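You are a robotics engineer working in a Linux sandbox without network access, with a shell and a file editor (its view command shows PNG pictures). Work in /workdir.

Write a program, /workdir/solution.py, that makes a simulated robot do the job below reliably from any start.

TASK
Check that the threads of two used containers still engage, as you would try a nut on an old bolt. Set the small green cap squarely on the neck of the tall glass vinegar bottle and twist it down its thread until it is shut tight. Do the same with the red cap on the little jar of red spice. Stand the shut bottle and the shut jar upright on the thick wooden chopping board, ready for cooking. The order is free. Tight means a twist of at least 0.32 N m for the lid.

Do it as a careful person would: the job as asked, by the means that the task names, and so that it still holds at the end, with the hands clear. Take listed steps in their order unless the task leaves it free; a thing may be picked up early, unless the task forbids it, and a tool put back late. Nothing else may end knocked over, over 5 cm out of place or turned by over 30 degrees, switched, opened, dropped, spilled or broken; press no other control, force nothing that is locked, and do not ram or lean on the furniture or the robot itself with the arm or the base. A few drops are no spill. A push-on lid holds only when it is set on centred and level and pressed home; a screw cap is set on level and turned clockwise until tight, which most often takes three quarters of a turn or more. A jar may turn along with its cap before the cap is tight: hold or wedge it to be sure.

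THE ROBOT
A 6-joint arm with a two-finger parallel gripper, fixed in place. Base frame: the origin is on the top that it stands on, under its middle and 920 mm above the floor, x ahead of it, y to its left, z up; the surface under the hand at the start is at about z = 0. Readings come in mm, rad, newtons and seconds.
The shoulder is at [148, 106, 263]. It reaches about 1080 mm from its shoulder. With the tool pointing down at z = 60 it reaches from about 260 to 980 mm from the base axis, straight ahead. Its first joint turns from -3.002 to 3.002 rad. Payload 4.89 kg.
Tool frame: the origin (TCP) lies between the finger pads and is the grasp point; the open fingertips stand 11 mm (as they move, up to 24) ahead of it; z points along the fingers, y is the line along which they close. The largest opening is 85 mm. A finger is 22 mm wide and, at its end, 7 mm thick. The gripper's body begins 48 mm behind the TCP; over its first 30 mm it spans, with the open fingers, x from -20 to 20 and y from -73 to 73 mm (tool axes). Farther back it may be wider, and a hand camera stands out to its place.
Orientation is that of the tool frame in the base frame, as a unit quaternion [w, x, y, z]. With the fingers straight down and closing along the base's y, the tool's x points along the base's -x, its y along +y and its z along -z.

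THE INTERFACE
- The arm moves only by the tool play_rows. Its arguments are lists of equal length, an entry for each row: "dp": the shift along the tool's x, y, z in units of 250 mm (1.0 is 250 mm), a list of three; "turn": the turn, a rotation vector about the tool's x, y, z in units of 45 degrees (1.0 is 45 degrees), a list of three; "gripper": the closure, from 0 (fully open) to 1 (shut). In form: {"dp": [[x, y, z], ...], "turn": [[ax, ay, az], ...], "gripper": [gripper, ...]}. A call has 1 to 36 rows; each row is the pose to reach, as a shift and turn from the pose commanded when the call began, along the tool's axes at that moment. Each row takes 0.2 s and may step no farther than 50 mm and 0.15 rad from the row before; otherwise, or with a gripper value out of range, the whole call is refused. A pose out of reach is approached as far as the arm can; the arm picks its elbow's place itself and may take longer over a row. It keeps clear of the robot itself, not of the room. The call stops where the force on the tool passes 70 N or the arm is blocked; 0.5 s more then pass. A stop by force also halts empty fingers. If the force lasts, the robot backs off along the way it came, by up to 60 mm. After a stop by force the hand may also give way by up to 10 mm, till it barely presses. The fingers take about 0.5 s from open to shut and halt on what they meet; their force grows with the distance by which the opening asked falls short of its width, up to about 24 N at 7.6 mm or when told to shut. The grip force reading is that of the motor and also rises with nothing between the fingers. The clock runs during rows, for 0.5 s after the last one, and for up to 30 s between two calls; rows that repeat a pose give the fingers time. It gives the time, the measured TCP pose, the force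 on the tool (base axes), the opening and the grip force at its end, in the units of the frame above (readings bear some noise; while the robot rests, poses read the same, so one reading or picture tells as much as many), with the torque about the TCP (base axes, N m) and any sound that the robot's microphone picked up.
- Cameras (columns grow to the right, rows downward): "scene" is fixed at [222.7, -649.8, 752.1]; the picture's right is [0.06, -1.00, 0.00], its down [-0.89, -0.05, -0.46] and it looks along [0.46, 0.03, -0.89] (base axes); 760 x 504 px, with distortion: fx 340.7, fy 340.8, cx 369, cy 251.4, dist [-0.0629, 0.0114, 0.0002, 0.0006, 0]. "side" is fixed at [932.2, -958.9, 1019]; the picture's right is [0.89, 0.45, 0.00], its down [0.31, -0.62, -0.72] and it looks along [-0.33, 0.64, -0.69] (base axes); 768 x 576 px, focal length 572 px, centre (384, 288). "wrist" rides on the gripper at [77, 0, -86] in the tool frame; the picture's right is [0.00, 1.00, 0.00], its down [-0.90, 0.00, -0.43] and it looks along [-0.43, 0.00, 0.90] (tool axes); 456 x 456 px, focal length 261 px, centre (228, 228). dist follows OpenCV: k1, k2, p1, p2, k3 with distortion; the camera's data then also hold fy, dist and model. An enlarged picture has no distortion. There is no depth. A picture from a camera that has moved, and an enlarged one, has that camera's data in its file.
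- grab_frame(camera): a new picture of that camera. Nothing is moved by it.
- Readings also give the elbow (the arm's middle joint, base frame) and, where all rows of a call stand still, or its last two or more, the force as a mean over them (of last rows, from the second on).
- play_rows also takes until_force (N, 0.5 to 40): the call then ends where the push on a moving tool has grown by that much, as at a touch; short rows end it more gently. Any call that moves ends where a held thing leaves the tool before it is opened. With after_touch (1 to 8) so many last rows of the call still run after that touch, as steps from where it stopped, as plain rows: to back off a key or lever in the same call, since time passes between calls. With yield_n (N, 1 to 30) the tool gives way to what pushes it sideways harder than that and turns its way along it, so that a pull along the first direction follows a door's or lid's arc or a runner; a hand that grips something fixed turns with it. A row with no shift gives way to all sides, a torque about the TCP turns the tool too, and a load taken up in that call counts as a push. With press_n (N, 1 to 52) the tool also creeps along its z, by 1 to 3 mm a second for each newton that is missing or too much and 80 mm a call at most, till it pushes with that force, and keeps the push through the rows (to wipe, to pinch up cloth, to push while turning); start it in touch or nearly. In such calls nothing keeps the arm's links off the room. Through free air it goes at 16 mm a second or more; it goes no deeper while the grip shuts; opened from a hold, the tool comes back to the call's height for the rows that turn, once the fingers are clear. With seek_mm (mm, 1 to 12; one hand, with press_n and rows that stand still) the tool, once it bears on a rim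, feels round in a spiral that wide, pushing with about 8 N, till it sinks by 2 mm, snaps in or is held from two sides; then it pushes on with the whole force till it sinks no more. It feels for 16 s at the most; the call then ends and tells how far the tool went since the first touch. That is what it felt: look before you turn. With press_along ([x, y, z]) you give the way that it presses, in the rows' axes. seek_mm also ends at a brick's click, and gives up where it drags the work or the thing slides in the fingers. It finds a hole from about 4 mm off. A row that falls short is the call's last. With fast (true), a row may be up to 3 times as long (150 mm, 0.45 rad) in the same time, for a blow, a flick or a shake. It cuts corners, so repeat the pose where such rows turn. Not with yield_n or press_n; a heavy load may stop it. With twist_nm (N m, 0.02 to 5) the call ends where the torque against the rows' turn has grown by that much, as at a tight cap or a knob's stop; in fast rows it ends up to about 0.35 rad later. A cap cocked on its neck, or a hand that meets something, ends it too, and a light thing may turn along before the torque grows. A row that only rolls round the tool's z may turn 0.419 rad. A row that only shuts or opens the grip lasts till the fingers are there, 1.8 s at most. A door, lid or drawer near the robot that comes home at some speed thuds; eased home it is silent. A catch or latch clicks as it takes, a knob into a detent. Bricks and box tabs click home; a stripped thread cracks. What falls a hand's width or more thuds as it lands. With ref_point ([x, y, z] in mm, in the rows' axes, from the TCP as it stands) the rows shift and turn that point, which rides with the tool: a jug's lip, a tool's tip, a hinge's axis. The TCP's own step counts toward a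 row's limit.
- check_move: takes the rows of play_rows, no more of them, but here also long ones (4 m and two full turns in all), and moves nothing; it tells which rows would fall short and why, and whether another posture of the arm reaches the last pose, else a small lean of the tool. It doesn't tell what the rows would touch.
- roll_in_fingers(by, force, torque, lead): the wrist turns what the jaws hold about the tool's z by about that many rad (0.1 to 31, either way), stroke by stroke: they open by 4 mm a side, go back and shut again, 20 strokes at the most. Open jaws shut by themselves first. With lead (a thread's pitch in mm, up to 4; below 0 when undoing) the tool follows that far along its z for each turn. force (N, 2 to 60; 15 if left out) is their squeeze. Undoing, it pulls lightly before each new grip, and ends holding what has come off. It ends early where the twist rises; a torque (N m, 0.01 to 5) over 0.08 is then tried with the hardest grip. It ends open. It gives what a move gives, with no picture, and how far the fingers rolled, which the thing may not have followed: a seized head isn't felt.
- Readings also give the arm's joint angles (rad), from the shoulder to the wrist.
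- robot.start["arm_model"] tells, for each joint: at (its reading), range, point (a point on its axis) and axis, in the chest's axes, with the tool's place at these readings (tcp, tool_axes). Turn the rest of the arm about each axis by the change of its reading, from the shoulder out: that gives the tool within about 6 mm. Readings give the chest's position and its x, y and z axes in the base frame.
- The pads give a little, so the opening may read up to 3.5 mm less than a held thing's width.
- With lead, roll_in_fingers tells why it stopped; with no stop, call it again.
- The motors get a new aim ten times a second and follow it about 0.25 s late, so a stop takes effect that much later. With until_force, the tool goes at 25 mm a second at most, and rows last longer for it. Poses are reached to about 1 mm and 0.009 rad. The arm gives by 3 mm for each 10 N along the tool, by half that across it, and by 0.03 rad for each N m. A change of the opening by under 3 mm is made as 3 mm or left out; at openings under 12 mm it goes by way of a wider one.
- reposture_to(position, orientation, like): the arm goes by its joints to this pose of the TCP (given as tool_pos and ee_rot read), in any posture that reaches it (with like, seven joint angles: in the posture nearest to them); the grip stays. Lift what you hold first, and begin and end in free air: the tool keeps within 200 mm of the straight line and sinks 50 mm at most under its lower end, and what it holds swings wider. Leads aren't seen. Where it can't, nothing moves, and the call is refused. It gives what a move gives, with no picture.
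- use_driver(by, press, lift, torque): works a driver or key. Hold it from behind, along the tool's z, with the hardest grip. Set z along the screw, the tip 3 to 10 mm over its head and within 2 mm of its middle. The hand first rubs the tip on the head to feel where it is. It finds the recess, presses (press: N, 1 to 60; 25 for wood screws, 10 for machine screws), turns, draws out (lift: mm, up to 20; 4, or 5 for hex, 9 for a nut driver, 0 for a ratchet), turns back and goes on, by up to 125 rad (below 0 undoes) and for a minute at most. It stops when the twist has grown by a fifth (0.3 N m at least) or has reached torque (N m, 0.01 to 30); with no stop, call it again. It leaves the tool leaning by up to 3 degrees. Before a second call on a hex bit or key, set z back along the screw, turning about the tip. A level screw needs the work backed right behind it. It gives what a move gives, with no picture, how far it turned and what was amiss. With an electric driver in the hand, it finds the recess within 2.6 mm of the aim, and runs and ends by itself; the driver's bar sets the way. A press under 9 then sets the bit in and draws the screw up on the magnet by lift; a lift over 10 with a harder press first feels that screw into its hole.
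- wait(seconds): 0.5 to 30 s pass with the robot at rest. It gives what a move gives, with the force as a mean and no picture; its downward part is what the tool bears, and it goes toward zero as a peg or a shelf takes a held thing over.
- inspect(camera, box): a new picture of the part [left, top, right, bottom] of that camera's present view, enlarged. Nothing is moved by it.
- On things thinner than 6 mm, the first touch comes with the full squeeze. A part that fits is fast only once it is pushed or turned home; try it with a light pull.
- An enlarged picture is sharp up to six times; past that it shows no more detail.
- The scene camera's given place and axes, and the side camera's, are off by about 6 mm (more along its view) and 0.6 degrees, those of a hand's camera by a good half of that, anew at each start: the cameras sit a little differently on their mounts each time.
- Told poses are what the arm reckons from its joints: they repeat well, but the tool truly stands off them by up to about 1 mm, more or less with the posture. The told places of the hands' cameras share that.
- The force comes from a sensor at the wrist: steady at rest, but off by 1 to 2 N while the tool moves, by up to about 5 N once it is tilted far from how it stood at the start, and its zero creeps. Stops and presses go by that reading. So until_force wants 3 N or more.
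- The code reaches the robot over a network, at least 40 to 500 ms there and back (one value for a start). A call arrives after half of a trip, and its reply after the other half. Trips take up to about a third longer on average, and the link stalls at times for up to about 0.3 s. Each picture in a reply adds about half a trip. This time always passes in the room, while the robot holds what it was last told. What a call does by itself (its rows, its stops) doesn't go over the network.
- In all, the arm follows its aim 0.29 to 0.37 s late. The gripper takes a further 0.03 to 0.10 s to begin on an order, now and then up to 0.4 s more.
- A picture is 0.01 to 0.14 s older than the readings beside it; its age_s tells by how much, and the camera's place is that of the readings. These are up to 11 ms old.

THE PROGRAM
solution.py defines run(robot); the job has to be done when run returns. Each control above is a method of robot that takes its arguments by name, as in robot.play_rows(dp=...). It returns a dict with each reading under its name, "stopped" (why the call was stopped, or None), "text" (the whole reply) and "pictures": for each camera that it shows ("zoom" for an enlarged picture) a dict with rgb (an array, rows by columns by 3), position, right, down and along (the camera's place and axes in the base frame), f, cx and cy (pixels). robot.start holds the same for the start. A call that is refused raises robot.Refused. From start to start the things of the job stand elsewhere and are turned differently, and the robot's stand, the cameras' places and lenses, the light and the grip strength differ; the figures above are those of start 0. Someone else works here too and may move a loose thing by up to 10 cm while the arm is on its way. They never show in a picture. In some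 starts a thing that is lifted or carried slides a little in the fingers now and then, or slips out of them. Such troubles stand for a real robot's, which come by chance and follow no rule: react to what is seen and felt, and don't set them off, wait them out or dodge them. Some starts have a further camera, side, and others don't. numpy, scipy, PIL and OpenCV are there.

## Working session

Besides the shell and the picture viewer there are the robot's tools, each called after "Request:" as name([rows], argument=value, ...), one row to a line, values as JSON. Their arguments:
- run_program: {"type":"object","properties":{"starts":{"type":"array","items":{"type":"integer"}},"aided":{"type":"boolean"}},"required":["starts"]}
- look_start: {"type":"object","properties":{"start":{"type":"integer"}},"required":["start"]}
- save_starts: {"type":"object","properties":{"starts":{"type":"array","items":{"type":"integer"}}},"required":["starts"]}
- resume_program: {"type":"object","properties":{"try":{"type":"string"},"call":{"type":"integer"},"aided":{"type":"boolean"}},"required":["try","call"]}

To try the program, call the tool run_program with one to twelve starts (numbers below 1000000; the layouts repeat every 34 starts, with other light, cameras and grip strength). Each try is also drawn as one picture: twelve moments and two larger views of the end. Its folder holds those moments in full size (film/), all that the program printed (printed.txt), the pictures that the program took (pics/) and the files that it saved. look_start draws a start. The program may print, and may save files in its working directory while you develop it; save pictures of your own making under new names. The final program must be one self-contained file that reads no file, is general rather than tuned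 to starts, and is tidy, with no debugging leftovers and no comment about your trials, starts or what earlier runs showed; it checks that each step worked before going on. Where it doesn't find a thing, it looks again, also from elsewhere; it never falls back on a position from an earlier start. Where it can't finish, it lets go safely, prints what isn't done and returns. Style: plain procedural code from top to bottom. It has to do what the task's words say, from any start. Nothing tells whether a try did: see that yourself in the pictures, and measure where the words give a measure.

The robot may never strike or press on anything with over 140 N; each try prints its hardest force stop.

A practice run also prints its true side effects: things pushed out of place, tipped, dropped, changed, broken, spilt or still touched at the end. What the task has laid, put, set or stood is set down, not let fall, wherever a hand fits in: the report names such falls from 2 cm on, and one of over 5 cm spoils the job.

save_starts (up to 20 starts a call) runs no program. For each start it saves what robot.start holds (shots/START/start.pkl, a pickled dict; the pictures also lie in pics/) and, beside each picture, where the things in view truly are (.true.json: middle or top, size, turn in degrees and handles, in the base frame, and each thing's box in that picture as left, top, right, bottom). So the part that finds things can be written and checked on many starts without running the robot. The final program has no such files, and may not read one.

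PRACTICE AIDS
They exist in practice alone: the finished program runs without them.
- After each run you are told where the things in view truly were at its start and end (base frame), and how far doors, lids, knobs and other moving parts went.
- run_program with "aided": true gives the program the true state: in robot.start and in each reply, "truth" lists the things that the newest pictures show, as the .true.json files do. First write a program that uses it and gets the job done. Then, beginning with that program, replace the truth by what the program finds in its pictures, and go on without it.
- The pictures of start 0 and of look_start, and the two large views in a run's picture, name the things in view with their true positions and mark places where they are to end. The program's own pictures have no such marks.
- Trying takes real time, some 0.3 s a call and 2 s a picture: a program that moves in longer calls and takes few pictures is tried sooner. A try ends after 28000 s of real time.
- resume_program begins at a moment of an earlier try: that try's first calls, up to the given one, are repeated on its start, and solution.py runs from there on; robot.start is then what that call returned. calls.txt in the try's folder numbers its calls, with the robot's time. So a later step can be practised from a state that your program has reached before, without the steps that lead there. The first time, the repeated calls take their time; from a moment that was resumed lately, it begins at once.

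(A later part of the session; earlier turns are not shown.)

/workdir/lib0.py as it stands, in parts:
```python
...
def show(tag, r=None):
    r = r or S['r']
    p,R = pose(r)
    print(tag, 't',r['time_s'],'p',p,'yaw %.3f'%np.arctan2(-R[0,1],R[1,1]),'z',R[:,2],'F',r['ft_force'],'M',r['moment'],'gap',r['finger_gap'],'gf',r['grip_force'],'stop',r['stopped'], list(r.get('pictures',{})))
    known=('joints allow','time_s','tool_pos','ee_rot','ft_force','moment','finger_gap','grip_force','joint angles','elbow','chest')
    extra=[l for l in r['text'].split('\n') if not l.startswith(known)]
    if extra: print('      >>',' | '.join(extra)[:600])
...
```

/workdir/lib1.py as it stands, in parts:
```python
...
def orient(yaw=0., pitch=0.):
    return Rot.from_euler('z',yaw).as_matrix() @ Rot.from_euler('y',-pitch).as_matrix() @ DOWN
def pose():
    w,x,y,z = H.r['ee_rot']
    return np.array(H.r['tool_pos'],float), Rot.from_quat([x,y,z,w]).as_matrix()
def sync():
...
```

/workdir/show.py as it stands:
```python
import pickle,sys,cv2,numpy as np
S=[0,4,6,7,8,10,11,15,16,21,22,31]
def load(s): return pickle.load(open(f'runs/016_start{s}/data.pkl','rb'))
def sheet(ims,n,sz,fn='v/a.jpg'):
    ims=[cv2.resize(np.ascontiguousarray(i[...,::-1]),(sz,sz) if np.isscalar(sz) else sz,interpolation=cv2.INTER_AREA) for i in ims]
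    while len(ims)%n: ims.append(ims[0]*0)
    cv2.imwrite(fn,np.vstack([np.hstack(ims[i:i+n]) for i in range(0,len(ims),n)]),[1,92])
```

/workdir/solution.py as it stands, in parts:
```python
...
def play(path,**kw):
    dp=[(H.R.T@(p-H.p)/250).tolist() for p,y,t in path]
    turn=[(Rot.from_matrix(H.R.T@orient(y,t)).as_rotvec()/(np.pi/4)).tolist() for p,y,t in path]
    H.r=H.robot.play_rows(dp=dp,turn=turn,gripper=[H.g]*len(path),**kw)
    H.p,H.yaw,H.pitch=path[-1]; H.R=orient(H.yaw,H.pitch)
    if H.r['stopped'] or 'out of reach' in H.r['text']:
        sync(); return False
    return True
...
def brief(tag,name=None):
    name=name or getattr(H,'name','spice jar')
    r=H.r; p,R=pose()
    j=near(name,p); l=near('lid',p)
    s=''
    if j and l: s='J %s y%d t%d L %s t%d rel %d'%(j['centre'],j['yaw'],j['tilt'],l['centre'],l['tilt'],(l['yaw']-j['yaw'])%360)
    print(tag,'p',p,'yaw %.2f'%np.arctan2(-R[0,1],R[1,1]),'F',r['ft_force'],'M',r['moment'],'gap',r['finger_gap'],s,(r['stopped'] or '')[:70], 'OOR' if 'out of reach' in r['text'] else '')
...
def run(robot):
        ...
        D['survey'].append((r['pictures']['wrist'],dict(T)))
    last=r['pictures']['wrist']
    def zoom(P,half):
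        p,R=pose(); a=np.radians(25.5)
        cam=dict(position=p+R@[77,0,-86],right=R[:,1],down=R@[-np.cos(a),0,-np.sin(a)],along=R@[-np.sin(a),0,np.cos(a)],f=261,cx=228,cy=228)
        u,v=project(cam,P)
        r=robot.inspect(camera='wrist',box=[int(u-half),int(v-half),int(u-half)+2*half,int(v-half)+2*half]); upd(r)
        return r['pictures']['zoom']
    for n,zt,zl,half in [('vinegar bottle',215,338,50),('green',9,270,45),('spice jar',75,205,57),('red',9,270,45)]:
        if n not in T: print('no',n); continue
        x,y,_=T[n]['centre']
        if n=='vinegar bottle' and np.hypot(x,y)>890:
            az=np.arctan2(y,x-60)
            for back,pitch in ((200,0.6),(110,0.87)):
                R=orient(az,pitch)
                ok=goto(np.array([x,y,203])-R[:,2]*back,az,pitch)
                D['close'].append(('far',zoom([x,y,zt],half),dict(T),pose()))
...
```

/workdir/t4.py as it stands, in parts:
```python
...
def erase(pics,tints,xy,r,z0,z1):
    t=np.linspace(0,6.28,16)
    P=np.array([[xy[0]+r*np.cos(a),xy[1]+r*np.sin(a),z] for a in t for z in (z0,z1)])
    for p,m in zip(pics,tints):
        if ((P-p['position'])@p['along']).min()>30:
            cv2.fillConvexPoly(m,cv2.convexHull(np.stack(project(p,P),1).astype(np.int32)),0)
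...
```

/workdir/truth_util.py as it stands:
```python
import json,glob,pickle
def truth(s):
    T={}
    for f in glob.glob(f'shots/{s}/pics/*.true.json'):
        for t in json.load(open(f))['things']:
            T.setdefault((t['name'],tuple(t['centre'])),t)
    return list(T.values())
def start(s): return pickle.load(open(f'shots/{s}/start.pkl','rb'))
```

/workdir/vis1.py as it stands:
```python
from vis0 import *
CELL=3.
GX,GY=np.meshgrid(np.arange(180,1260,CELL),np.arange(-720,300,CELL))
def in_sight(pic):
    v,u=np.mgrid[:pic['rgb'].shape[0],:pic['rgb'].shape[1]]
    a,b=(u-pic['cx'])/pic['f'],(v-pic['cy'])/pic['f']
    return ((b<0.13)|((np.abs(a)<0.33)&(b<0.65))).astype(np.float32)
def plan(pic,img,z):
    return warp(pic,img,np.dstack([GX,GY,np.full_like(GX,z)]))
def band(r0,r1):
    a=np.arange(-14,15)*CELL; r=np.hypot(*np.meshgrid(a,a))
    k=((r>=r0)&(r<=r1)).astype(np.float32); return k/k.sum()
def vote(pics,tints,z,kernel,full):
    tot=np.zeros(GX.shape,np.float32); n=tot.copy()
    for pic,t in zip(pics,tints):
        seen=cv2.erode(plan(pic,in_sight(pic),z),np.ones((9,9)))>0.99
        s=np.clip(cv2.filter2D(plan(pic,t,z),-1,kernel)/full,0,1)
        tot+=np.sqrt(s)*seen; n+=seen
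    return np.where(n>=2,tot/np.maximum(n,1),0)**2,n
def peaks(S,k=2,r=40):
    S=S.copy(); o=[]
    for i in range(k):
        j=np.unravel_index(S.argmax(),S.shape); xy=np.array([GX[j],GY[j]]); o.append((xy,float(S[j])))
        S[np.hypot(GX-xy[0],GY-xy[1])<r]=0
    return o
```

```bash
cd /workdir; grep roll runs/013_start9/printed.txt | sed 's/.*yaw/yaw/; s/gap.*\] y/y/; s/L \[.*\]//'; sed 's/.*yaw/yaw/; s/gap.*\] y/y/; s/L \[.*, / /' runs/014_start32/printed.txt | head -48
```

```text
yaw 1.92 F [0.0, 11.6, 58.2] M [-0.01, 0.06, 0.19] y122 t1  t1 rel 154  
yaw 1.81 F [3.0, 12.3, 59.9] M [-0.11, 0.12, 0.21] y116 t1  t1 rel 154  
yaw 1.71 F [3.9, 10.9, 58.2] M [-0.07, 0.2, 0.19] y111 t1  t1 rel 153  
yaw 1.61 F [6.7, 9.4, 58.0] M [0.07, 0.26, 0.25] y105 t1  t1 rel 154  
yaw 1.51 F [7.3, 9.2, 56.5] M [-0.03, 0.35, 0.49] y102 t1  t1 rel 152  
yaw 1.42 F [7.0, 10.4, 58.3] M [0.0, 0.31, 0.46] y99 t1  t1 rel 149  
yaw 1.32 F [7.3, 11.3, 58.6] M [-0.07, 0.41, 0.45] y96 t1  t1 rel 147  
yaw 1.22 F [8.5, 13.9, 58.5] M [-0.18, 0.44, 0.41] y93 t1  t1 rel 144  
yaw -1.57 F [0.2, 0.2, 0.4] M [-0.03, 0.03, 0.01] y-102 t0  9.0] t0 rel 282  
yaw 2.60 F [0.0, 0.0, 0.1] M [0.01, -0.01, 0.01] y-102 t0  249.0] t0 rel 153  
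yaw 2.60 F [0.3, 0.4, 1.0] M [-0.02, 0.05, 0.01] y-102 t0  242.0] t0 rel 153 stopped in row 6: the force on the tool changed by as much as was aske 
yaw 2.60 F [-0.7, 0.6, 8.3] M [-0.05, 0.05, 0.0] y-102 t0  242.0] t0 rel 153  
yaw 2.11 F [0.8, -0.6, 1.8] M [-0.05, 0.06, 0.03] y-102 t0  231.0] t0 rel 125  
yaw 1.60 F [-0.3, -0.8, 6.6] M [-0.01, 0.17, 0.04] y-102 t0  230.0] t0 rel 96  
yaw 1.10 F [-1.8, -0.5, 7.5] M [0.2, 0.41, 0.02] y-102 t0  230.0] t0 rel 67  
yaw 0.60 F [-2.1, -0.4, 9.7] M [0.3, 0.32, 0.02] y-102 t0  230.0] t1 rel 38  
yaw 0.10 F [-1.4, 1.2, 6.9] M [0.46, 0.17, 0.03] y-102 t0  229.0] t1 rel 10  
yaw -0.40 F [-0.7, 1.3, 8.5] M [0.28, -0.1, 0.02] y-102 t1  229.0] t1 rel 341  
yaw -0.90 F [-0.5, 0.7, 7.7] M [0.09, -0.22, 0.02] y-102 t0  229.0] t1 rel 312  
yaw -1.40 F [-0.5, 0.6, 7.4] M [0.04, -0.14, 0.04] y-102 t0  228.0] t0 rel 284  
yaw -1.90 F [0.8, 1.0, 7.6] M [-0.23, -0.2, 0.02] y-102 t0  228.0] t1 rel 254  
yaw -2.34 F [1.2, -0.7, 0.9] M [-0.06, -0.03, -0.02] y-111 t0  228.0] t0 rel 237 stopped in row 5: the torque grew by the amount asked; the commanded p 
yaw 1.50 F [-0.6, 0.2, 1.3] M [-0.03, -0.02, 0.0] y-111 t0  228.0] t0 rel 238 stopped in row 12: the force on the tool changed by as much as was ask 
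yaw 1.50 F [-2.7, 1.2, 23.2] M [-0.09, -0.08, 0.0] y-111 t0  228.0] t0 rel 238  
yaw 1.50 F [-3.3, 0.1, 27.9] M [-0.04, -0.05, -0.01] y-110 t0  228.0] t0 rel 237  
yaw 1.50 F [-4.0, 0.4, 33.8] M [-0.06, -0.06, -0.01] y-111 t0  228.0] t0 rel 238  
yaw 1.50 F [-4.6, 0.8, 39.4] M [-0.12, 0.02, -0.02] y-111 t0  228.0] t0 rel 238  
yaw 1.50 F [-5.5, 1.7, 45.2] M [-0.16, -0.01, -0.02] y-110 t0  228.0] t0 rel 237  
yaw 1.50 F [-6.1, 1.0, 51.3] M [-0.18, 0.05, -0.02] y-111 t0  228.0] t0 rel 238  
yaw 1.50 F [-7.3, 0.4, 57.6] M [-0.08, 0.05, -0.02] y-111 t1  228.0] t0 rel 238  
yaw 1.46 F [-6.9, -0.2, 57.4] M [-0.05, 0.07, 0.14] y-111 t0  228.0] t0 rel 235  
yaw 1.41 F [-7.0, 0.5, 57.7] M [-0.11, 0.14, 0.12] y-111 t0  228.0] t0 rel 233  
yaw 1.36 F [-6.8, 0.5, 57.3] M [-0.08, 0.15, 0.15] y-112 t0  228.0] t0 rel 231  
yaw 1.31 F [-6.4, 0.3, 57.7] M [-0.02, 0.15, 0.21] y-112 t0  228.0] t0 rel 228  
yaw 1.26 F [-5.6, 0.7, 57.3] M [-0.04, 0.18, 0.23] y-113 t0  228.0] t0 rel 227  
yaw 1.21 F [-5.9, 0.8, 57.0] M [-0.02, 0.13, 0.26] y-113 t0  228.0] t0 rel 224  
yaw 1.17 F [-5.6, 1.0, 57.2] M [-0.07, 0.14, 0.26] y-114 t0  228.0] t0 rel 222  
yaw 1.11 F [-4.6, 3.1, 57.2] M [-0.09, 0.22, 0.27] y-114 t0  228.0] t0 rel 220  
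yaw 1.06 F [-4.2, 3.5, 57.1] M [-0.15, 0.19, 0.32] y-114 t0  227.0] t0 rel 217  
yaw 1.01 F [-4.5, 3.5, 57.9] M [-0.16, 0.17, 0.29] y-115 t0  227.0] t0 rel 215  
yaw 0.97 F [-3.1, 2.0, 57.2] M [-0.16, 0.2, 0.43] y-117 t0  227.0] t0 rel 215  
yaw 0.92 F [-1.6, 4.0, 56.8] M [-0.21, 0.25, 0.41] y-119 t0  227.0] t0 rel 214  
yaw 0.87 F [0.8, 1.8, 56.9] M [-0.07, 0.3, 0.54] y-122 t0  227.0] t0 rel 215  
yaw 0.83 F [1.0, 1.3, 56.4] M [-0.11, 0.34, 0.58] y-124 t0  227.0] t0 rel 215  
yaw 0.77 F [2.2, 1.4, 56.1] M [-0.14, 0.4, 0.53] y-127 t0  227.0] t0 rel 215  
yaw 0.73 F [1.0, -1.7, 56.2] M [0.06, 0.33, 0.55] y-129 t0  227.0] t0 rel 215  
yaw 0.68 F [0.4, -1.6, 56.5] M [0.04, 0.25, 0.56] y-132 t0  227.0] t0 rel 215  
yaw 0.62 F [0.1, -1.7, 57.0] M [0.08, 0.3, 0.6] y-134 t0  227.0] t0 rel 214  
yaw 0.57 F [-3.2, 0.5, 57.3] M [0.01, 0.19, 0.51] y-137 t0  227.0] t0 rel 215  
yaw 0.52 F [-2.0, 0.9, 56.3] M [-0.04, 0.23, 0.6] y-139 t0  227.0] t0 rel 214  
yaw 0.48 F [1.1, -0.7, 56.5] M [-0.04, 0.28, 0.65] y-141 t0  227.0] t0 rel 214  
yaw 0.42 F [0.5, -0.5, 56.3] M [-0.14, 0.3, 0.71] y-144 t0  227.0] t0 rel 214  
yaw 0.37 F [-2.0, -1.0, 56.9] M [-0.06, 0.22, 0.56] y-147 t0  227.0] t0 rel 215  
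yaw 0.33 F [-2.2, -1.0, 56.9] M [0.0, 0.22, 0.57] y-149 t0  227.0] t0 rel 214  
yaw 0.35 F [-1.5, -0.8, 56.8] M [0.01, 0.28, -0.27] y-149 t0  227.0] t0 rel 215  
yaw 0.39 F [-1.5, -0.4, 57.0] M [0.01, 0.27, -0.39] y-149 t0  227.0] t0 rel 218  
```

```bash
cd /workdir; cat > t5.py <<'E'
from truth_util import *
import numpy as np
from scipy.spatial.transform import Rotation as Rot
np.set_printoptions(precision=2,suppress=True,linewidth=200)
seen=set()
for s in range(40):
    r=start(s); w,x,y,z=r['ee_rot']; R=Rot.from_quat([x,y,z,w]).as_matrix(); c=r['pictures']['wrist']
    if s<8: print(s,r['tool_pos'],R.T@(c['position']-np.array(r['tool_pos'])),R.T@c['along'],c['f'],c['cx'],c['cy'],c['rgb'].shape)
    seen|=set(c)
print(seen, [round(start(s)['pictures']['wrist']['f']) for s in range(40)])
print(start(0).keys())
P=np.array([start(s)['tool_pos'] for s in range(34)]); print(P.min(0),P.max(0))
from show import *
from vis1 import *
pics=[p for p,T in load(0)['survey']]
ims=[]
for z in (10,215):
    _,n=vote(pics,[p['rgb'][...,0].astype(np.float32) for p in pics],z,band(0,5),1)
    ims.append(np.repeat((np.minimum(n,4)*60).astype(np.uint8)[...,None],3,2))
tot=0;cnt=0
for p in pics:
    k=(plan(p,in_sight(p),0)>.99)[...,None]; tot=tot+plan(p,p['rgb'],0)*k.astype(float); cnt=cnt+k
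ims.append((tot/np.maximum(cnt,1)).astype(np.uint8))
for i in ims:
    for x in range(200,1260,200): i[:,int((x-180)/3)]=(255,0,0)
    for y in range(-600,300,200): i[int((y+720)/3)]=(255,0,0)
sheet(ims,3,(500,472))
E
python t5.py
```

```text
0 [584.3, -259.9, 406.2] [ 77.    -1.07 -84.8 ] [-0.43  0.    0.9 ] 260.6 228.0 228.0 (456, 456, 3)
1 [429.7, -211.5, 430.1] [ 77.97  -0.53 -85.44] [-0.43  0.    0.9 ] 260.6 228.0 228.0 (456, 456, 3)
2 [573.6, 219.1, 460.0] [ 75.7   0.4 -84.9] [-0.43  0.    0.9 ] 260.6 228.0 228.0 (456, 456, 3)
3 [477.7, -102.1, 424.9] [ 76.17  -1.08 -85.15] [-0.43 -0.    0.9 ] 260.6 228.0 228.0 (456, 456, 3)
4 [510.4, 247.0, 455.2] [ 78.    0.4 -85. ] [-0.43  0.    0.9 ] 260.6 228.0 228.0 (456, 456, 3)
5 [391.6, 322.6, 458.0] [ 75.37   0.3  -84.85] [-0.43  0.    0.9 ] 260.6 228.0 228.0 (456, 456, 3)
6 [385.4, -394.7, 448.5] [ 77.5  -1.  -85.2] [-0.43  0.    0.9 ] 260.6 228.0 228.0 (456, 456, 3)
7 [290.0, -352.2, 368.2] [ 75.77   0.47 -84.95] [-0.43 -0.    0.9 ] 260.6 228.0 228.0 (456, 456, 3)
{'along', 'down', 'position', 'rgb', 'cx', 'right', 'f', 'cy', 'age_s'} [261, 261, 261, 261, 261, 261, 261, 261, 261, 261, 261, 261, 261, 261, 261, 261, 261, 261, 261, 261, 261, 261, 261, 261, 261, 261, 261, 261, 261, 261, 261, 261, 261, 261, 261, 261, 261, 261, 261, 261]
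dict_keys(['stopped', 'text', 'time_s', 'tool_pos', 'ee_rot', 'ft_force', 'moment', 'finger_gap', 'grip_force', 'joint angles', 'elbow', 'chest position', 'chest axes', 'pictures', 'arm_model'])
[ 290.  -493.1  368.2] [614.5 322.6 465.8]
```

View /workdir/v/a.jpg

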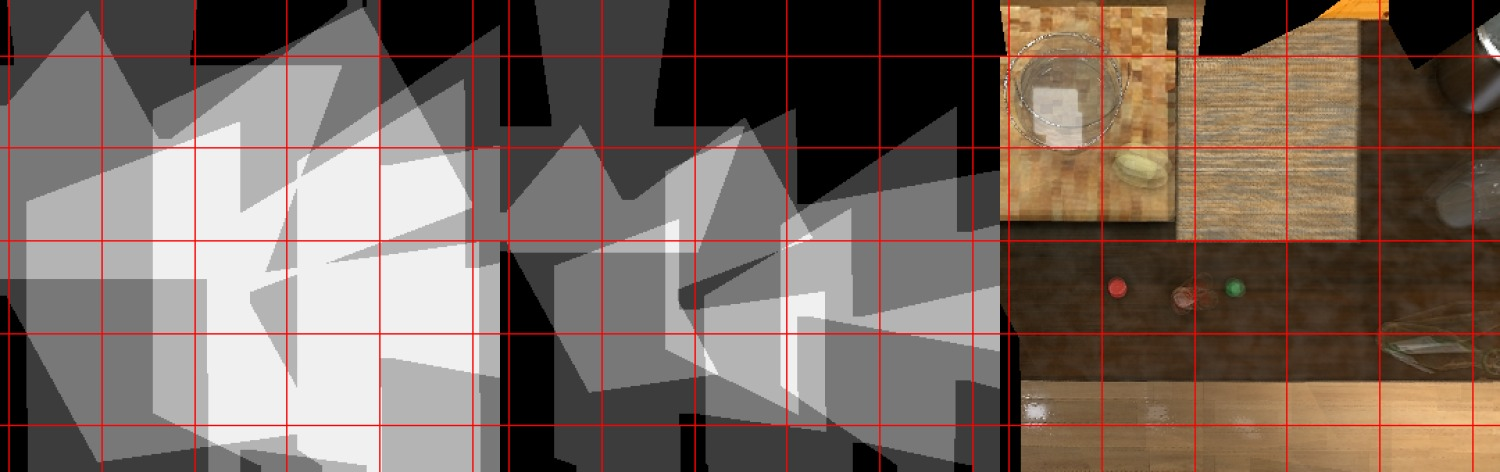

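```bash
cd /workdir; cat > t6.py <<'E'
from show import *
np.set_printoptions(precision=2,suppress=True,linewidth=200)
for s in (0,4,6,11,31):
    print(s,[ (R.T@(pic['position']-p)).round(1).tolist() for k,pic,T,(p,R) in load(s)['close']][2:])
    print('  base',[ (pic['position']-p-R@[77,0,-86]).round(1).tolist() for k,pic,T,(p,R) in load(s)['close']])
k,pic,T,(p,R)=load(0)['close'][3]
print(np.degrees(np.arctan2(-(R.T@pic['along'])[0],(R.T@pic['along'])[2])), R.T@pic['right'], pic['f'],pic['cx'],pic['cy'])
E
python t6.py
```

```text
0 [[78.0, -0.0, -85.0], [75.9, -0.1, -84.8], [77.9, -0.2, -85.0], [75.7, 0.3, -84.7], [78.1, 0.2, -85.1], [75.4, 0.1, -85.0]]
  base [[-0.3, -1.2, -1.2], [-0.5, -1.1, -0.7], [-0.3, -1.0, -1.0], [-0.4, -1.1, -1.2], [-0.1, -0.9, -1.0], [-0.1, -1.4, -1.3], [-0.5, -1.0, -0.9], [-0.4, -1.6, -1.0]]
4 [[76.4, 1.3, -84.4], [76.9, -1.3, -84.8], [76.8, 1.3, -85.4], [76.9, -1.3, -84.9], [76.6, 1.3, -84.8], [77.0, -1.1, -84.8]]
  base [[-0.6, 0.4, -1.3], [-1.1, 0.7, -1.6], [-1.1, 1.0, -1.6], [-1.3, 0.3, -1.2], [-1.2, 0.6, -0.6], [-1.3, 0.3, -1.1], [-1.1, 0.8, -1.2], [-1.1, 0.3, -1.1]]
6 [[77.5, 0.9, -85.2], [75.8, -0.9, -85.3], [77.5, 0.9, -85.2], [75.9, -1.0, -85.2], [77.5, 0.7, -85.5], [76.3, -1.0, -85.0]]
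  base [[-0.3, -0.7, -1.3], [-1.0, -0.8, -1.1], [-1.0, -0.2, -0.8], [-1.2, -1.0, -0.7], [-1.0, -0.3, -0.8], [-1.2, -0.8, -0.8], [-0.9, -0.3, -0.5], [-1.2, -0.4, -1.0]]
11 [[75.6, 0.8, -84.6], [78.3, -0.7, -84.6], [75.5, 0.6, -84.7], [77.9, -0.8, -84.6], [75.2, 0.7, -84.6], [78.1, -0.4, -84.5]]
  base [[0.1, 1.5, -1.3], [0.1, 1.1, -1.4], [-0.4, 1.5, -1.4], [-0.3, 1.4, -1.4], [-0.2, 1.6, -1.3], [-0.5, 1.1, -1.4], [-0.2, 1.9, -1.4], [-0.1, 1.2, -1.5]]
31 [[77.4, 1.2, -85.0], [76.2, -0.9, -84.8], [77.2, 1.2, -85.1], [76.4, -1.3, -85.0], [77.4, 1.0, -84.8], [76.0, -1.0, -84.7]]
  base [[-1.4, 0.1, -1.0], [-1.4, -0.4, -1.2], [-1.2, -0.0, -1.0], [-1.1, -0.5, -1.2], [-1.2, 0.1, -0.9], [-1.4, -0.2, -1.0], [-1.1, -0.1, -1.2], [-1.3, -0.7, -1.3]]
25.376531601613443 [-0.  1.  0.] 1320.5 233.1 532.0
```

```bash
cd /workdir
cat > t7.py <<'E'
from show import *
from vis1 import *
from lib1 import orient
def cam(p,yaw,pitch):
    R=orient(yaw,pitch); a=np.radians(25.4)
    return dict(position=np.array(p)+R@[77,0,-86],right=R[:,1],down=R@[-np.cos(a),0,-np.sin(a)],along=R@[-np.sin(a),0,np.cos(a)],f=260.6,cx=228,cy=228,rgb=np.zeros((456,456,3),np.uint8))
ims=[]
for V in ([((400,-330,470),-1.57,0),((400,-200,470),-0.3,0),((430,60,470),0,0),((600,-170,470),0,0.1),((640,60,470),0,0.2),((790,-150,470),0,0.4),((820,60,470),0,0.45)],
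          [((480,-250,500),-1.9,0),((450,-30,500),-1.57,0),((520,-300,500),0.6,0),((650,120,500),-1.2,0),((700,-220,500),1.2,0),((800,130,480),-0.6,0.35),((800,-200,480),0.6,0.35)]):
    pics=[cam(*v) for v in V]
    for z in (10,68,215):
        _,n=vote(pics,[p['rgb'][...,0].astype(np.float32) for p in pics],z,band(0,5),1)
        ims.append(np.repeat((np.minimum(n,4)*60).astype(np.uint8)[...,None],3,2)); ims[-1][n<2,2]=120
for i in ims:
    for x in range(200,1260,200): i[:,int((x-180)/3)]=(255,0,0)
    for y in range(-600,300,200): i[int((y+720)/3)]=(255,0,0)
sheet(ims,3,(360,340))
E
python t7.py
cat > t8.py <<'E'
from show import *
from vis1 import *
import time
np.set_printoptions(precision=1,suppress=True,linewidth=200)
GX,GY=np.meshgrid(np.arange(0,1260,3.),np.arange(-750,300,3.))
import vis1; vis1.GX,vis1.GY=GX,GY
def mosaic(pics,z):
    k=[(plan(p,in_sight(p),z)>.99)[...,None] for p in pics]
    return sum(plan(p,p['rgb'],z).astype(np.float32)*m for p,m in zip(pics,k))/np.maximum(sum(k),1)
ims=[]
for s in S:
    D=load(s); pics=[p for p,T in D['survey']]; T=D['close'][-1][2]
    t0=time.time()
    M=mosaic(pics,40).astype(np.float32); wood=np.clip(M[...,0]-M[...,2],0,130)
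    a=np.arange(-110,111)*3.; X,Y=np.meshgrid(a,a); best=(-1,)
    for t in np.radians(np.arange(-45,46,3.)):
        u=X*np.cos(t)+Y*np.sin(t); v=-X*np.sin(t)+Y*np.cos(t)
        d=np.maximum(np.abs(u)-220,v-215)
        k=np.where((np.abs(d)<30)&(v>-50),-np.sign(d),0).astype(np.float32)
        k=np.maximum(k,0)/(k>0).sum()+np.minimum(k,0)/(k<0).sum()
        sc=cv2.filter2D(wood,-1,k.astype(np.float32),borderType=cv2.BORDER_REPLICATE); j=np.unravel_index(sc.argmax(),sc.shape)
        if sc[j]>best[0]: best=(sc[j],GX[j],GY[j],t,sc)
    c=T['chopping board']['centre']
    print(s,'%.0f'%best[0],best[1]-c[0],best[2]-c[1],np.degrees(best[3]),T['chopping board']['yaw'],[(p[0],round(p[1])) for p in peaks(best[4],2,200)][1],'%.1f'%(time.time()-t0))
    b=cv2.GaussianBlur(M,(0,0),2.5); ch=b[...,1]/(b[...,0]+1)
    ins=(np.abs(GX-best[1])<210)&(np.abs(GY-best[2])<205)
    o=M.astype(np.uint8); o[ins&(ch>np.median(ch[ins])+0.1)]=(0,0,255)
    val=cv2.GaussianBlur(M.max(2),(0,0),1.5); o[(val<0.6*np.median(val[ins]))&(val>0),1]=120
    ims.append(o)
sheet(ims,4,(400,333),'v/b.jpg')
E
python t8.py
```

```text
0 45 2.0 1.0 0.0 180.0 (array([ 405., -750.]), 19) 0.3
4 46 5.0 8.0 0.0 180.0 (array([   6., -528.]), 26) 0.3
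6 48 4.0 16.0 0.0 180.0 (array([ 768., -669.]), 25) 0.3
7 44 4.0 4.0 0.0 180.0 (array([ 768., -675.]), 23) 0.3
8 52 1.0 4.0 0.0 180.0 (array([456., 240.]), 27) 0.3
10 32 -14.0 -340.0 -6.000000000000001 180.0 (array([ 426., -408.]), 25) 0.3
11 52 -5.0 10.0 0.0 180.0 (array([456., 240.]), 29) 0.3
15 48 -3.0 7.0 0.0 180.0 (array([456., 237.]), 21) 0.3
16 56 -3.0 4.0 0.0 180.0 (array([ 168., -459.]), 26) 0.3
21 47 2.0 4.0 0.0 180.0 (array([   3., -570.]), 23) 0.3
22 35 0.0 10.0 0.0 180.0 (array([  57., -546.]), 17) 0.3
31 46 -2.0 1.0 0.0 180.0 (array([ 765., -684.]), 23) 0.3
```

View /workdir/v/a.jpg

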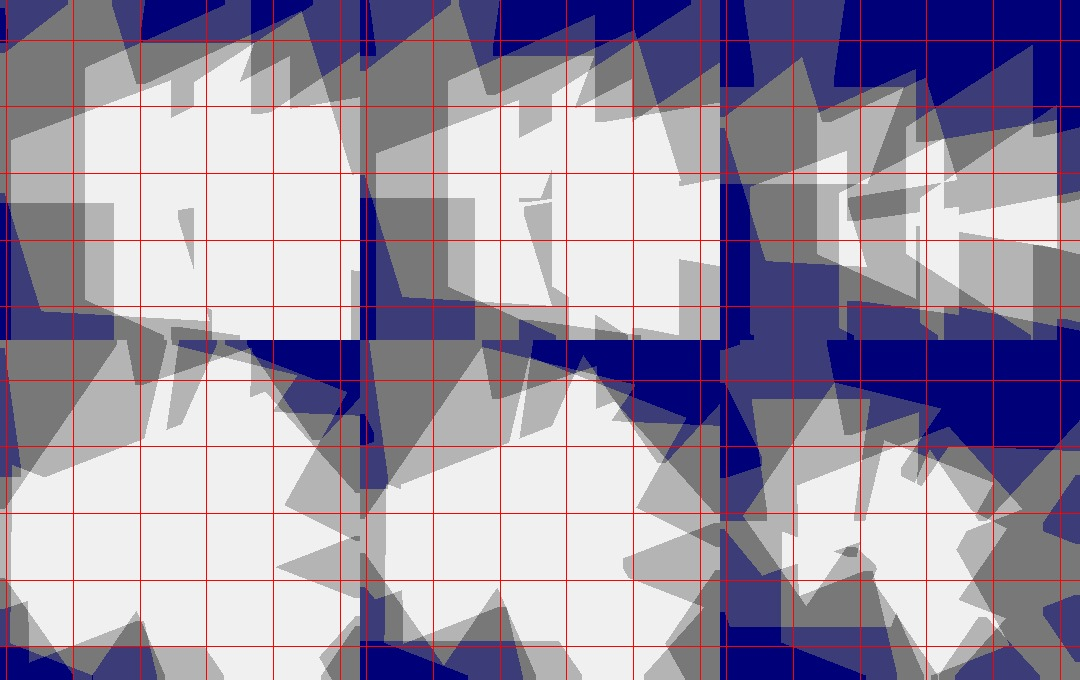

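View /workdir/v/b.jpg

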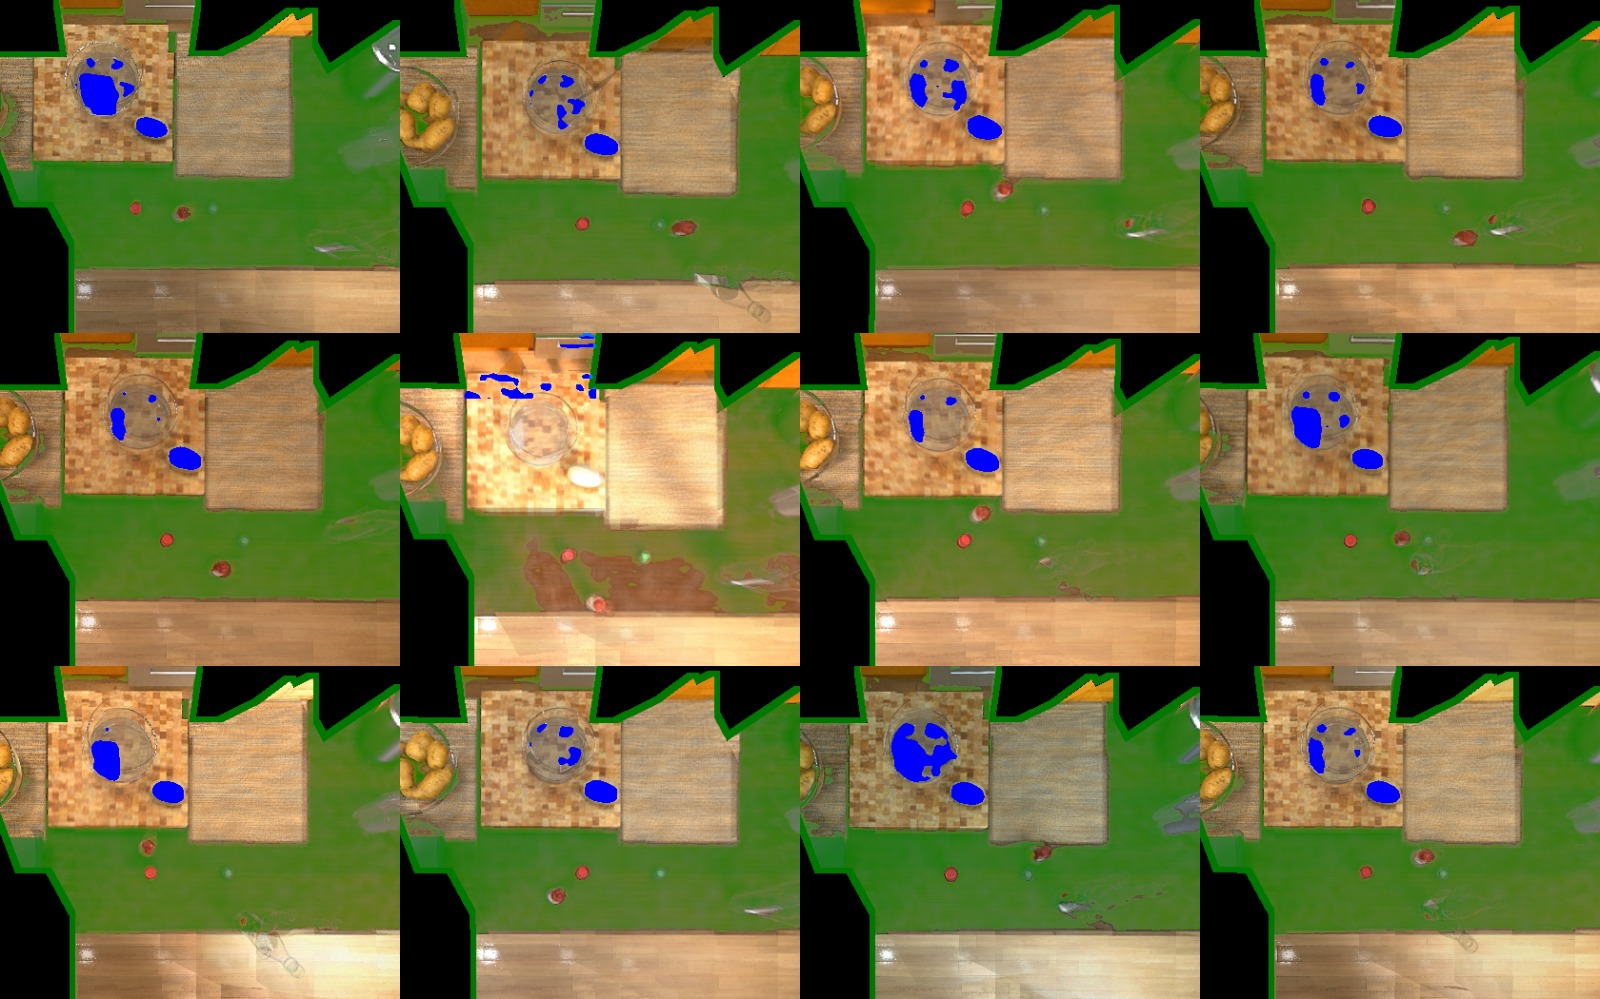

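```bash
cd /workdir; cat > main.py <<'E'
"""Screw the caps onto the spice jar and the vinegar bottle and stand both on the chopping board.

Everything is found with the wrist camera. The fingers run each cap down its thread. The last
twist is given with the palm, whose push holds the glass on the table; the narrow jar is wedged
against the side of the board as well. Lengths are in mm, angles in rad, forces in N.
"""
from types import SimpleNamespace

import cv2
import numpy as np
from scipy.spatial.transform import Rotation

# The robot
CAMERA_PLACE = (77.0, 0.0, -86.0)
CAMERA_TILT = np.radians(25.4)
CAMERA_F, CAMERA_SIZE = 261.0, 456
FULL_GAP = 85.0
PALM = 48.0             # behind the TCP
ROLL = 2.9              # how far the wrist rolls either way
UPRIGHT_REACH = 890.0   # farther out the hand has to lean
TRAVEL_Z = 335.0
SURVEY = [((400, -330, 470), -1.57, 0.0), ((400, -200, 470), -0.3, 0.0), ((430, 60, 470), 0.0, 0.0),
          ((640, 60, 470), 0.0, 0.2), ((600, -170, 470), 0.0, 0.1), ((790, -150, 470), 0.0, 0.4),
          ((820, 60, 470), 0.0, 0.45)]

# The job
BOARD_LENGTH, BOARD_DEPTH, BOARD_TOP = 440.0, 429.0, 40.0
CAP_HEIGHT = 18.0
THREAD_DROP = 3.0       # how far a cap sinks from the start of its thread to its seat
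HOVER = 6.0             # glass is carried this close above what it stands on
PALM_PUSH, WEDGE_PUSH = 53.0, 14.0
TIGHT = 0.40            # N m, with a margin over the 0.32 asked for
ATTEMPTS = 8

# A plan of the work top
CELL = 3.0
GRID_X, GRID_Y = np.meshgrid(np.arange(0.0, 1260, CELL), np.arange(-750.0, 300, CELL))

arm = SimpleNamespace()
room = SimpleNamespace()


class Setback(Exception):
    """A step did not turn out as it should."""


# ---------------------------------------------------------------- the things

def redness(rgb):
    r, g, b = np.moveaxis(cv2.GaussianBlur(rgb.astype(np.float32), (0, 0), 0.8), 2, 0)
    return np.minimum(r - g, r - 2 * g + b) / (r + 20)


def greenness(rgb):
    r, g, b = np.moveaxis(cv2.GaussianBlur(rgb.astype(np.float32), (0, 0), 0.8), 2, 0)
    return np.maximum((g - np.maximum(r, b)) / (g + 20), -0.1)


def describe_things():
    """An outline is a list of level arcs (radius, height, from, to) with the thing's colour inside
    (outside for a negative radius). Their degrees count both ways from the side facing the camera."""
    def thing(**facts):
        return SimpleNamespace(xy=None, foot=0.0, guesses=[], capped=False, tight=False, **facts)

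    red = thing(name="red cap", tint=redness, radius=19.6, height=CAP_HEIGHT, width=39, grip_z=25.5,
                lean=0.4, outline=[(19.7, 0, 0, 80), (19.3, 17.3, 100, 180)])
    green = thing(name="green cap", tint=greenness, radius=15.8, height=CAP_HEIGHT, width=31.5, grip_z=25.5,
                  lean=0.4, outline=[(15.8, 0, 0, 80), (15.2, 17.6, 100, 180)])
    room.jar = thing(name="spice jar", tint=redness, radius=21.5, height=104.0, width=43, grip_z=70.0,
                     lean=0.6, cap=red, look_z=175.0, screw_push=15, wedged=True,
                     outline=[(15.0, 68.5, 110, 180), (16.0, 100, 0, 50), (21.9, 60, 64, 104)])
    room.bottle = thing(name="vinegar bottle", tint=greenness, radius=33.0, height=237.0, width=31, grip_z=228.0,
                        lean=0.87, cap=green, look_z=295.0, screw_push=8, wedged=False,
                        outline=[(15.9, 213, 0, 104), (-13.7, 215.9, 0, 80)])
    room.things = [red, green, room.jar, room.bottle]
    room.board = None
    room.clutter = []


def outline_of(thing):
    if not thing.capped:
        return thing.outline
    return [(r, z + thing.height - CAP_HEIGHT, a, b) for r, z, a, b in thing.cap.outline]


def heading(angle):
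    return np.array([np.cos(angle), np.sin(angle)])


def at(xy, z):
    return np.array([xy[0], xy[1], z], float)


# ---------------------------------------------------------------- moving

def orient(yaw, pitch=0.0):
    """The tool's axes: fingers down, leaning outward by pitch, turned by yaw about the vertical."""
    return Rotation.from_euler("yz", [-pitch, yaw]).as_matrix() @ np.diag([-1.0, 1.0, -1.0])


def middle_yaw(xy):
    """The yaw at which the wrist's roll is in the middle of its range."""
    x, y = xy[0] - 60, xy[1]
    return np.arctan2(y, x) - np.arcsin(134 / np.hypot(x, y))


def measured():
    w, x, y, z = arm.reply["ee_rot"]
    return np.array(arm.reply["tool_pos"], float), Rotation.from_quat([x, y, z, w]).as_matrix()


def adopt_measured():
    """Take the measured pose for the commanded one."""
    arm.p, axes = measured()
    joints = arm.reply["joint angles"]
    yaw = np.arctan2(-axes[0, 1], axes[1, 1])
    arm.yaw = yaw + 2 * np.pi * np.round((joints[0] - joints[-1] - yaw) / (2 * np.pi))
    arm.pitch = np.arctan2(axes[:2, 2] @ heading(yaw), -axes[2, 2])


def move(p=None, yaw=None, pitch=None, step=40.0, turn=0.14, hold=0, **options):
    """Go straight to a pose. Returns False if the move ended early."""
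    begin = np.r_[arm.p, arm.yaw, arm.pitch]
    end = np.r_[arm.p if p is None else p, arm.yaw if yaw is None else yaw, arm.pitch if pitch is None else pitch]
    change = end - begin
    count = int(np.ceil(max(1, np.linalg.norm(change[:3]) / step, np.linalg.norm(change[3:]) / turn)))
    rows = [begin + change * min(1, (i + 1) / count) for i in range(count + hold)]
    per_call = min(36, int(3 / turn))
    for first in range(0, len(rows), per_call):
        part, axes = rows[first:first + per_call], orient(arm.yaw, arm.pitch)
        arm.reply = arm.robot.play_rows(
            dp=[(axes.T @ (row[:3] - arm.p) / 250).tolist() for row in part],
            turn=[(Rotation.from_matrix(axes.T @ orient(*row[3:])).as_rotvec() / (np.pi / 4)).tolist() for row in part],
            gripper=[arm.closure] * len(part), **options)
        arm.p, (arm.yaw, arm.pitch) = part[-1][:3], part[-1][3:]
        if arm.reply["stopped"] or "out of reach" in arm.reply["text"]:
            adopt_measured()
            if arm.held and "left the tool" in arm.reply["text"]:
                raise Setback(f"the {arm.held.name} slipped out of the fingers")
            return False
    return True


def go(p, yaw=None, pitch=None, **options):
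    """A move through free air that has to arrive."""
    yaw, pitch = arm.yaw if yaw is None else yaw, arm.pitch if pitch is None else pitch
    for _ in range(3):
        if not move(p, yaw, pitch, **options):
            raise Setback(f"a move fell short ({arm.reply['stopped'] or 'out of reach'})")
        place, axes = measured()
        askew = Rotation.from_matrix(axes.T @ orient(yaw, pitch)).magnitude()
        if np.abs(place - arm.p).max() < 1.5 and askew < 0.016:
            return
        adopt_measured()


def go_exactly(p):
    go(p, hold=1)
    for _ in range(3):
        miss = p[:2] - measured()[0][:2]
        if np.linalg.norm(miss) < 0.3:
            return
        move(arm.p + at(miss, 0), hold=1)


def roll(yaw):
    if not move(yaw=yaw, turn=0.4, hold=2):
        raise Setback("the wrist could not turn")


def rise():
    if arm.p[2] < TRAVEL_Z - 5:
        go(at(arm.p, TRAVEL_Z) if arm.pitch < 0.1 else arm.p - orient(arm.yaw, arm.pitch)[:, 2] * 200)


def travel(p, yaw, pitch=0.0):
    """Go over the top of everything to a pose."""
    rise()
    go(at(p, max(p[2], TRAVEL_Z)), yaw, pitch, hold=1)
    if p[2] < TRAVEL_Z:
        go(p, hold=1)


def feel(way, force=4):
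    """Creep along a way. Returns whether the hand, or what it holds, met something."""
    return not move(arm.p + way, step=2, until_force=force)


def set_gap(gap):
    arm.closure = float(np.clip(1 - gap / FULL_GAP, 0, 1))
    arm.reply = arm.robot.play_rows(dp=[[0, 0, 0]], turn=[[0, 0, 0]], gripper=[arm.closure])


# ---------------------------------------------------------------- seeing

def project(camera, points):
    d = np.asarray(points, float) - camera["position"]
    depth = np.maximum(d @ camera["along"], 1e-3)
    return (camera["cx"] + camera["f"] * (d @ camera["right"]) / depth,
            camera["cy"] + camera["f"] * (d @ camera["down"]) / depth)


def take_picture(aim=None, half_width=None):
    """A wrist picture, enlarged round a point if one is given. The camera's place is reckoned
    from the tool's, so that what is measured in the picture fits the arm's own readings."""
    place, axes = measured()
    s, c = np.sin(CAMERA_TILT), np.cos(CAMERA_TILT)
    camera = dict(position=place + axes @ arm.camera_place, right=axes[:, 1], down=axes @ [-c, 0, -s],
                  along=axes @ [-s, 0, c], f=CAMERA_F, cx=CAMERA_SIZE / 2, cy=CAMERA_SIZE / 2)
    half = CAMERA_SIZE if aim is None else max(38, int(CAMERA_F * half_width / np.linalg.norm(aim - camera["position"]) * 1.15))
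    if 2 * half >= CAMERA_SIZE:
        shot = arm.robot.grab_frame(camera="wrist")["pictures"]["wrist"]
    else:
        left, top = (int(np.clip(v - half, 0, CAMERA_SIZE - 2 * half)) for v in project(camera, aim))
        shot = arm.robot.inspect(camera="wrist", box=[left, top, left + 2 * half, top + 2 * half])["pictures"]["zoom"]
    camera.update({key: shot[key] for key in ("rgb", "f", "cx", "cy")})
    return camera


def sample(picture, image, points):
    """The image's values where a two-dimensional array of points appears in the picture."""
    u, v = project(picture, points)
    return cv2.remap(image, (u - 0.5).astype(np.float32), (v - 0.5).astype(np.float32), cv2.INTER_LINEAR)


def from_above(picture, image, z):
    return sample(picture, image, np.dstack([GRID_X, GRID_Y, np.full_like(GRID_X, z)]))


def in_view(picture, z):
    """The cells of the plan that the picture shows at this height, clear of the fingers."""
    v, u = np.mgrid[:picture["rgb"].shape[0], :picture["rgb"].shape[1]]
    across, down = (u - picture["cx"]) / picture["f"], (v - picture["cy"]) / picture["f"]
    free = down < 0.03 if arm.held else (down < 0.13) | ((np.abs(across) < 0.33) & (down < 0.65))
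    return cv2.erode(from_above(picture, free.astype(np.float32), z), np.ones((9, 9))) > 0.99


def mosaic(pictures, z):
    seen = [in_view(picture, z)[..., None] for picture in pictures]
    total = sum(from_above(picture, picture["rgb"], z).astype(np.float32) * s for picture, s in zip(pictures, seen))
    return (total / np.maximum(sum(seen), 1)).astype(np.float32), sum(seen)[..., 0] > 0


def cell_of(xy):
    return (np.clip(np.round((xy[..., 1] - GRID_Y[0, 0]) / CELL).astype(int), 0, GRID_Y.shape[0] - 1),
            np.clip(np.round((xy[..., 0] - GRID_X[0, 0]) / CELL).astype(int), 0, GRID_X.shape[1] - 1))


def outline_contrast(picture, tint, outline, foot, centres, margin):
    """For each centre, the step in colour across the outline at points all along it."""
    facing = np.arctan2(*(picture["position"][:2] - centres).T[::-1])[:, None]
    steps = []
    for radius, z, first, last in outline:
        angles = np.radians(np.arange(first + 4, last, 8.0))
        angles = facing + np.r_[angles, -angles]
        inside, outside = (sample(picture, tint, np.dstack([centres[:, :1] + r * np.cos(angles),
                                                            centres[:, 1:] + r * np.sin(angles),
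                                                            np.full_like(angles, foot + z)]))
                           for r in (abs(radius - margin), abs(radius + margin)))
        steps.append(inside - outside)
    return np.hstack(steps)


def square_of(xy, reach, step):
    a = np.arange(-reach, reach + step / 2, step)
    return np.stack(np.meshgrid(xy[0] + a, xy[1] + a), -1).reshape(-1, 2)


def fit_outline(picture, tint, outline, foot, xy, reach):
    """Where within reach of xy the outline fits best, and the share of it that shows there."""
    tint = tint(picture["rgb"])
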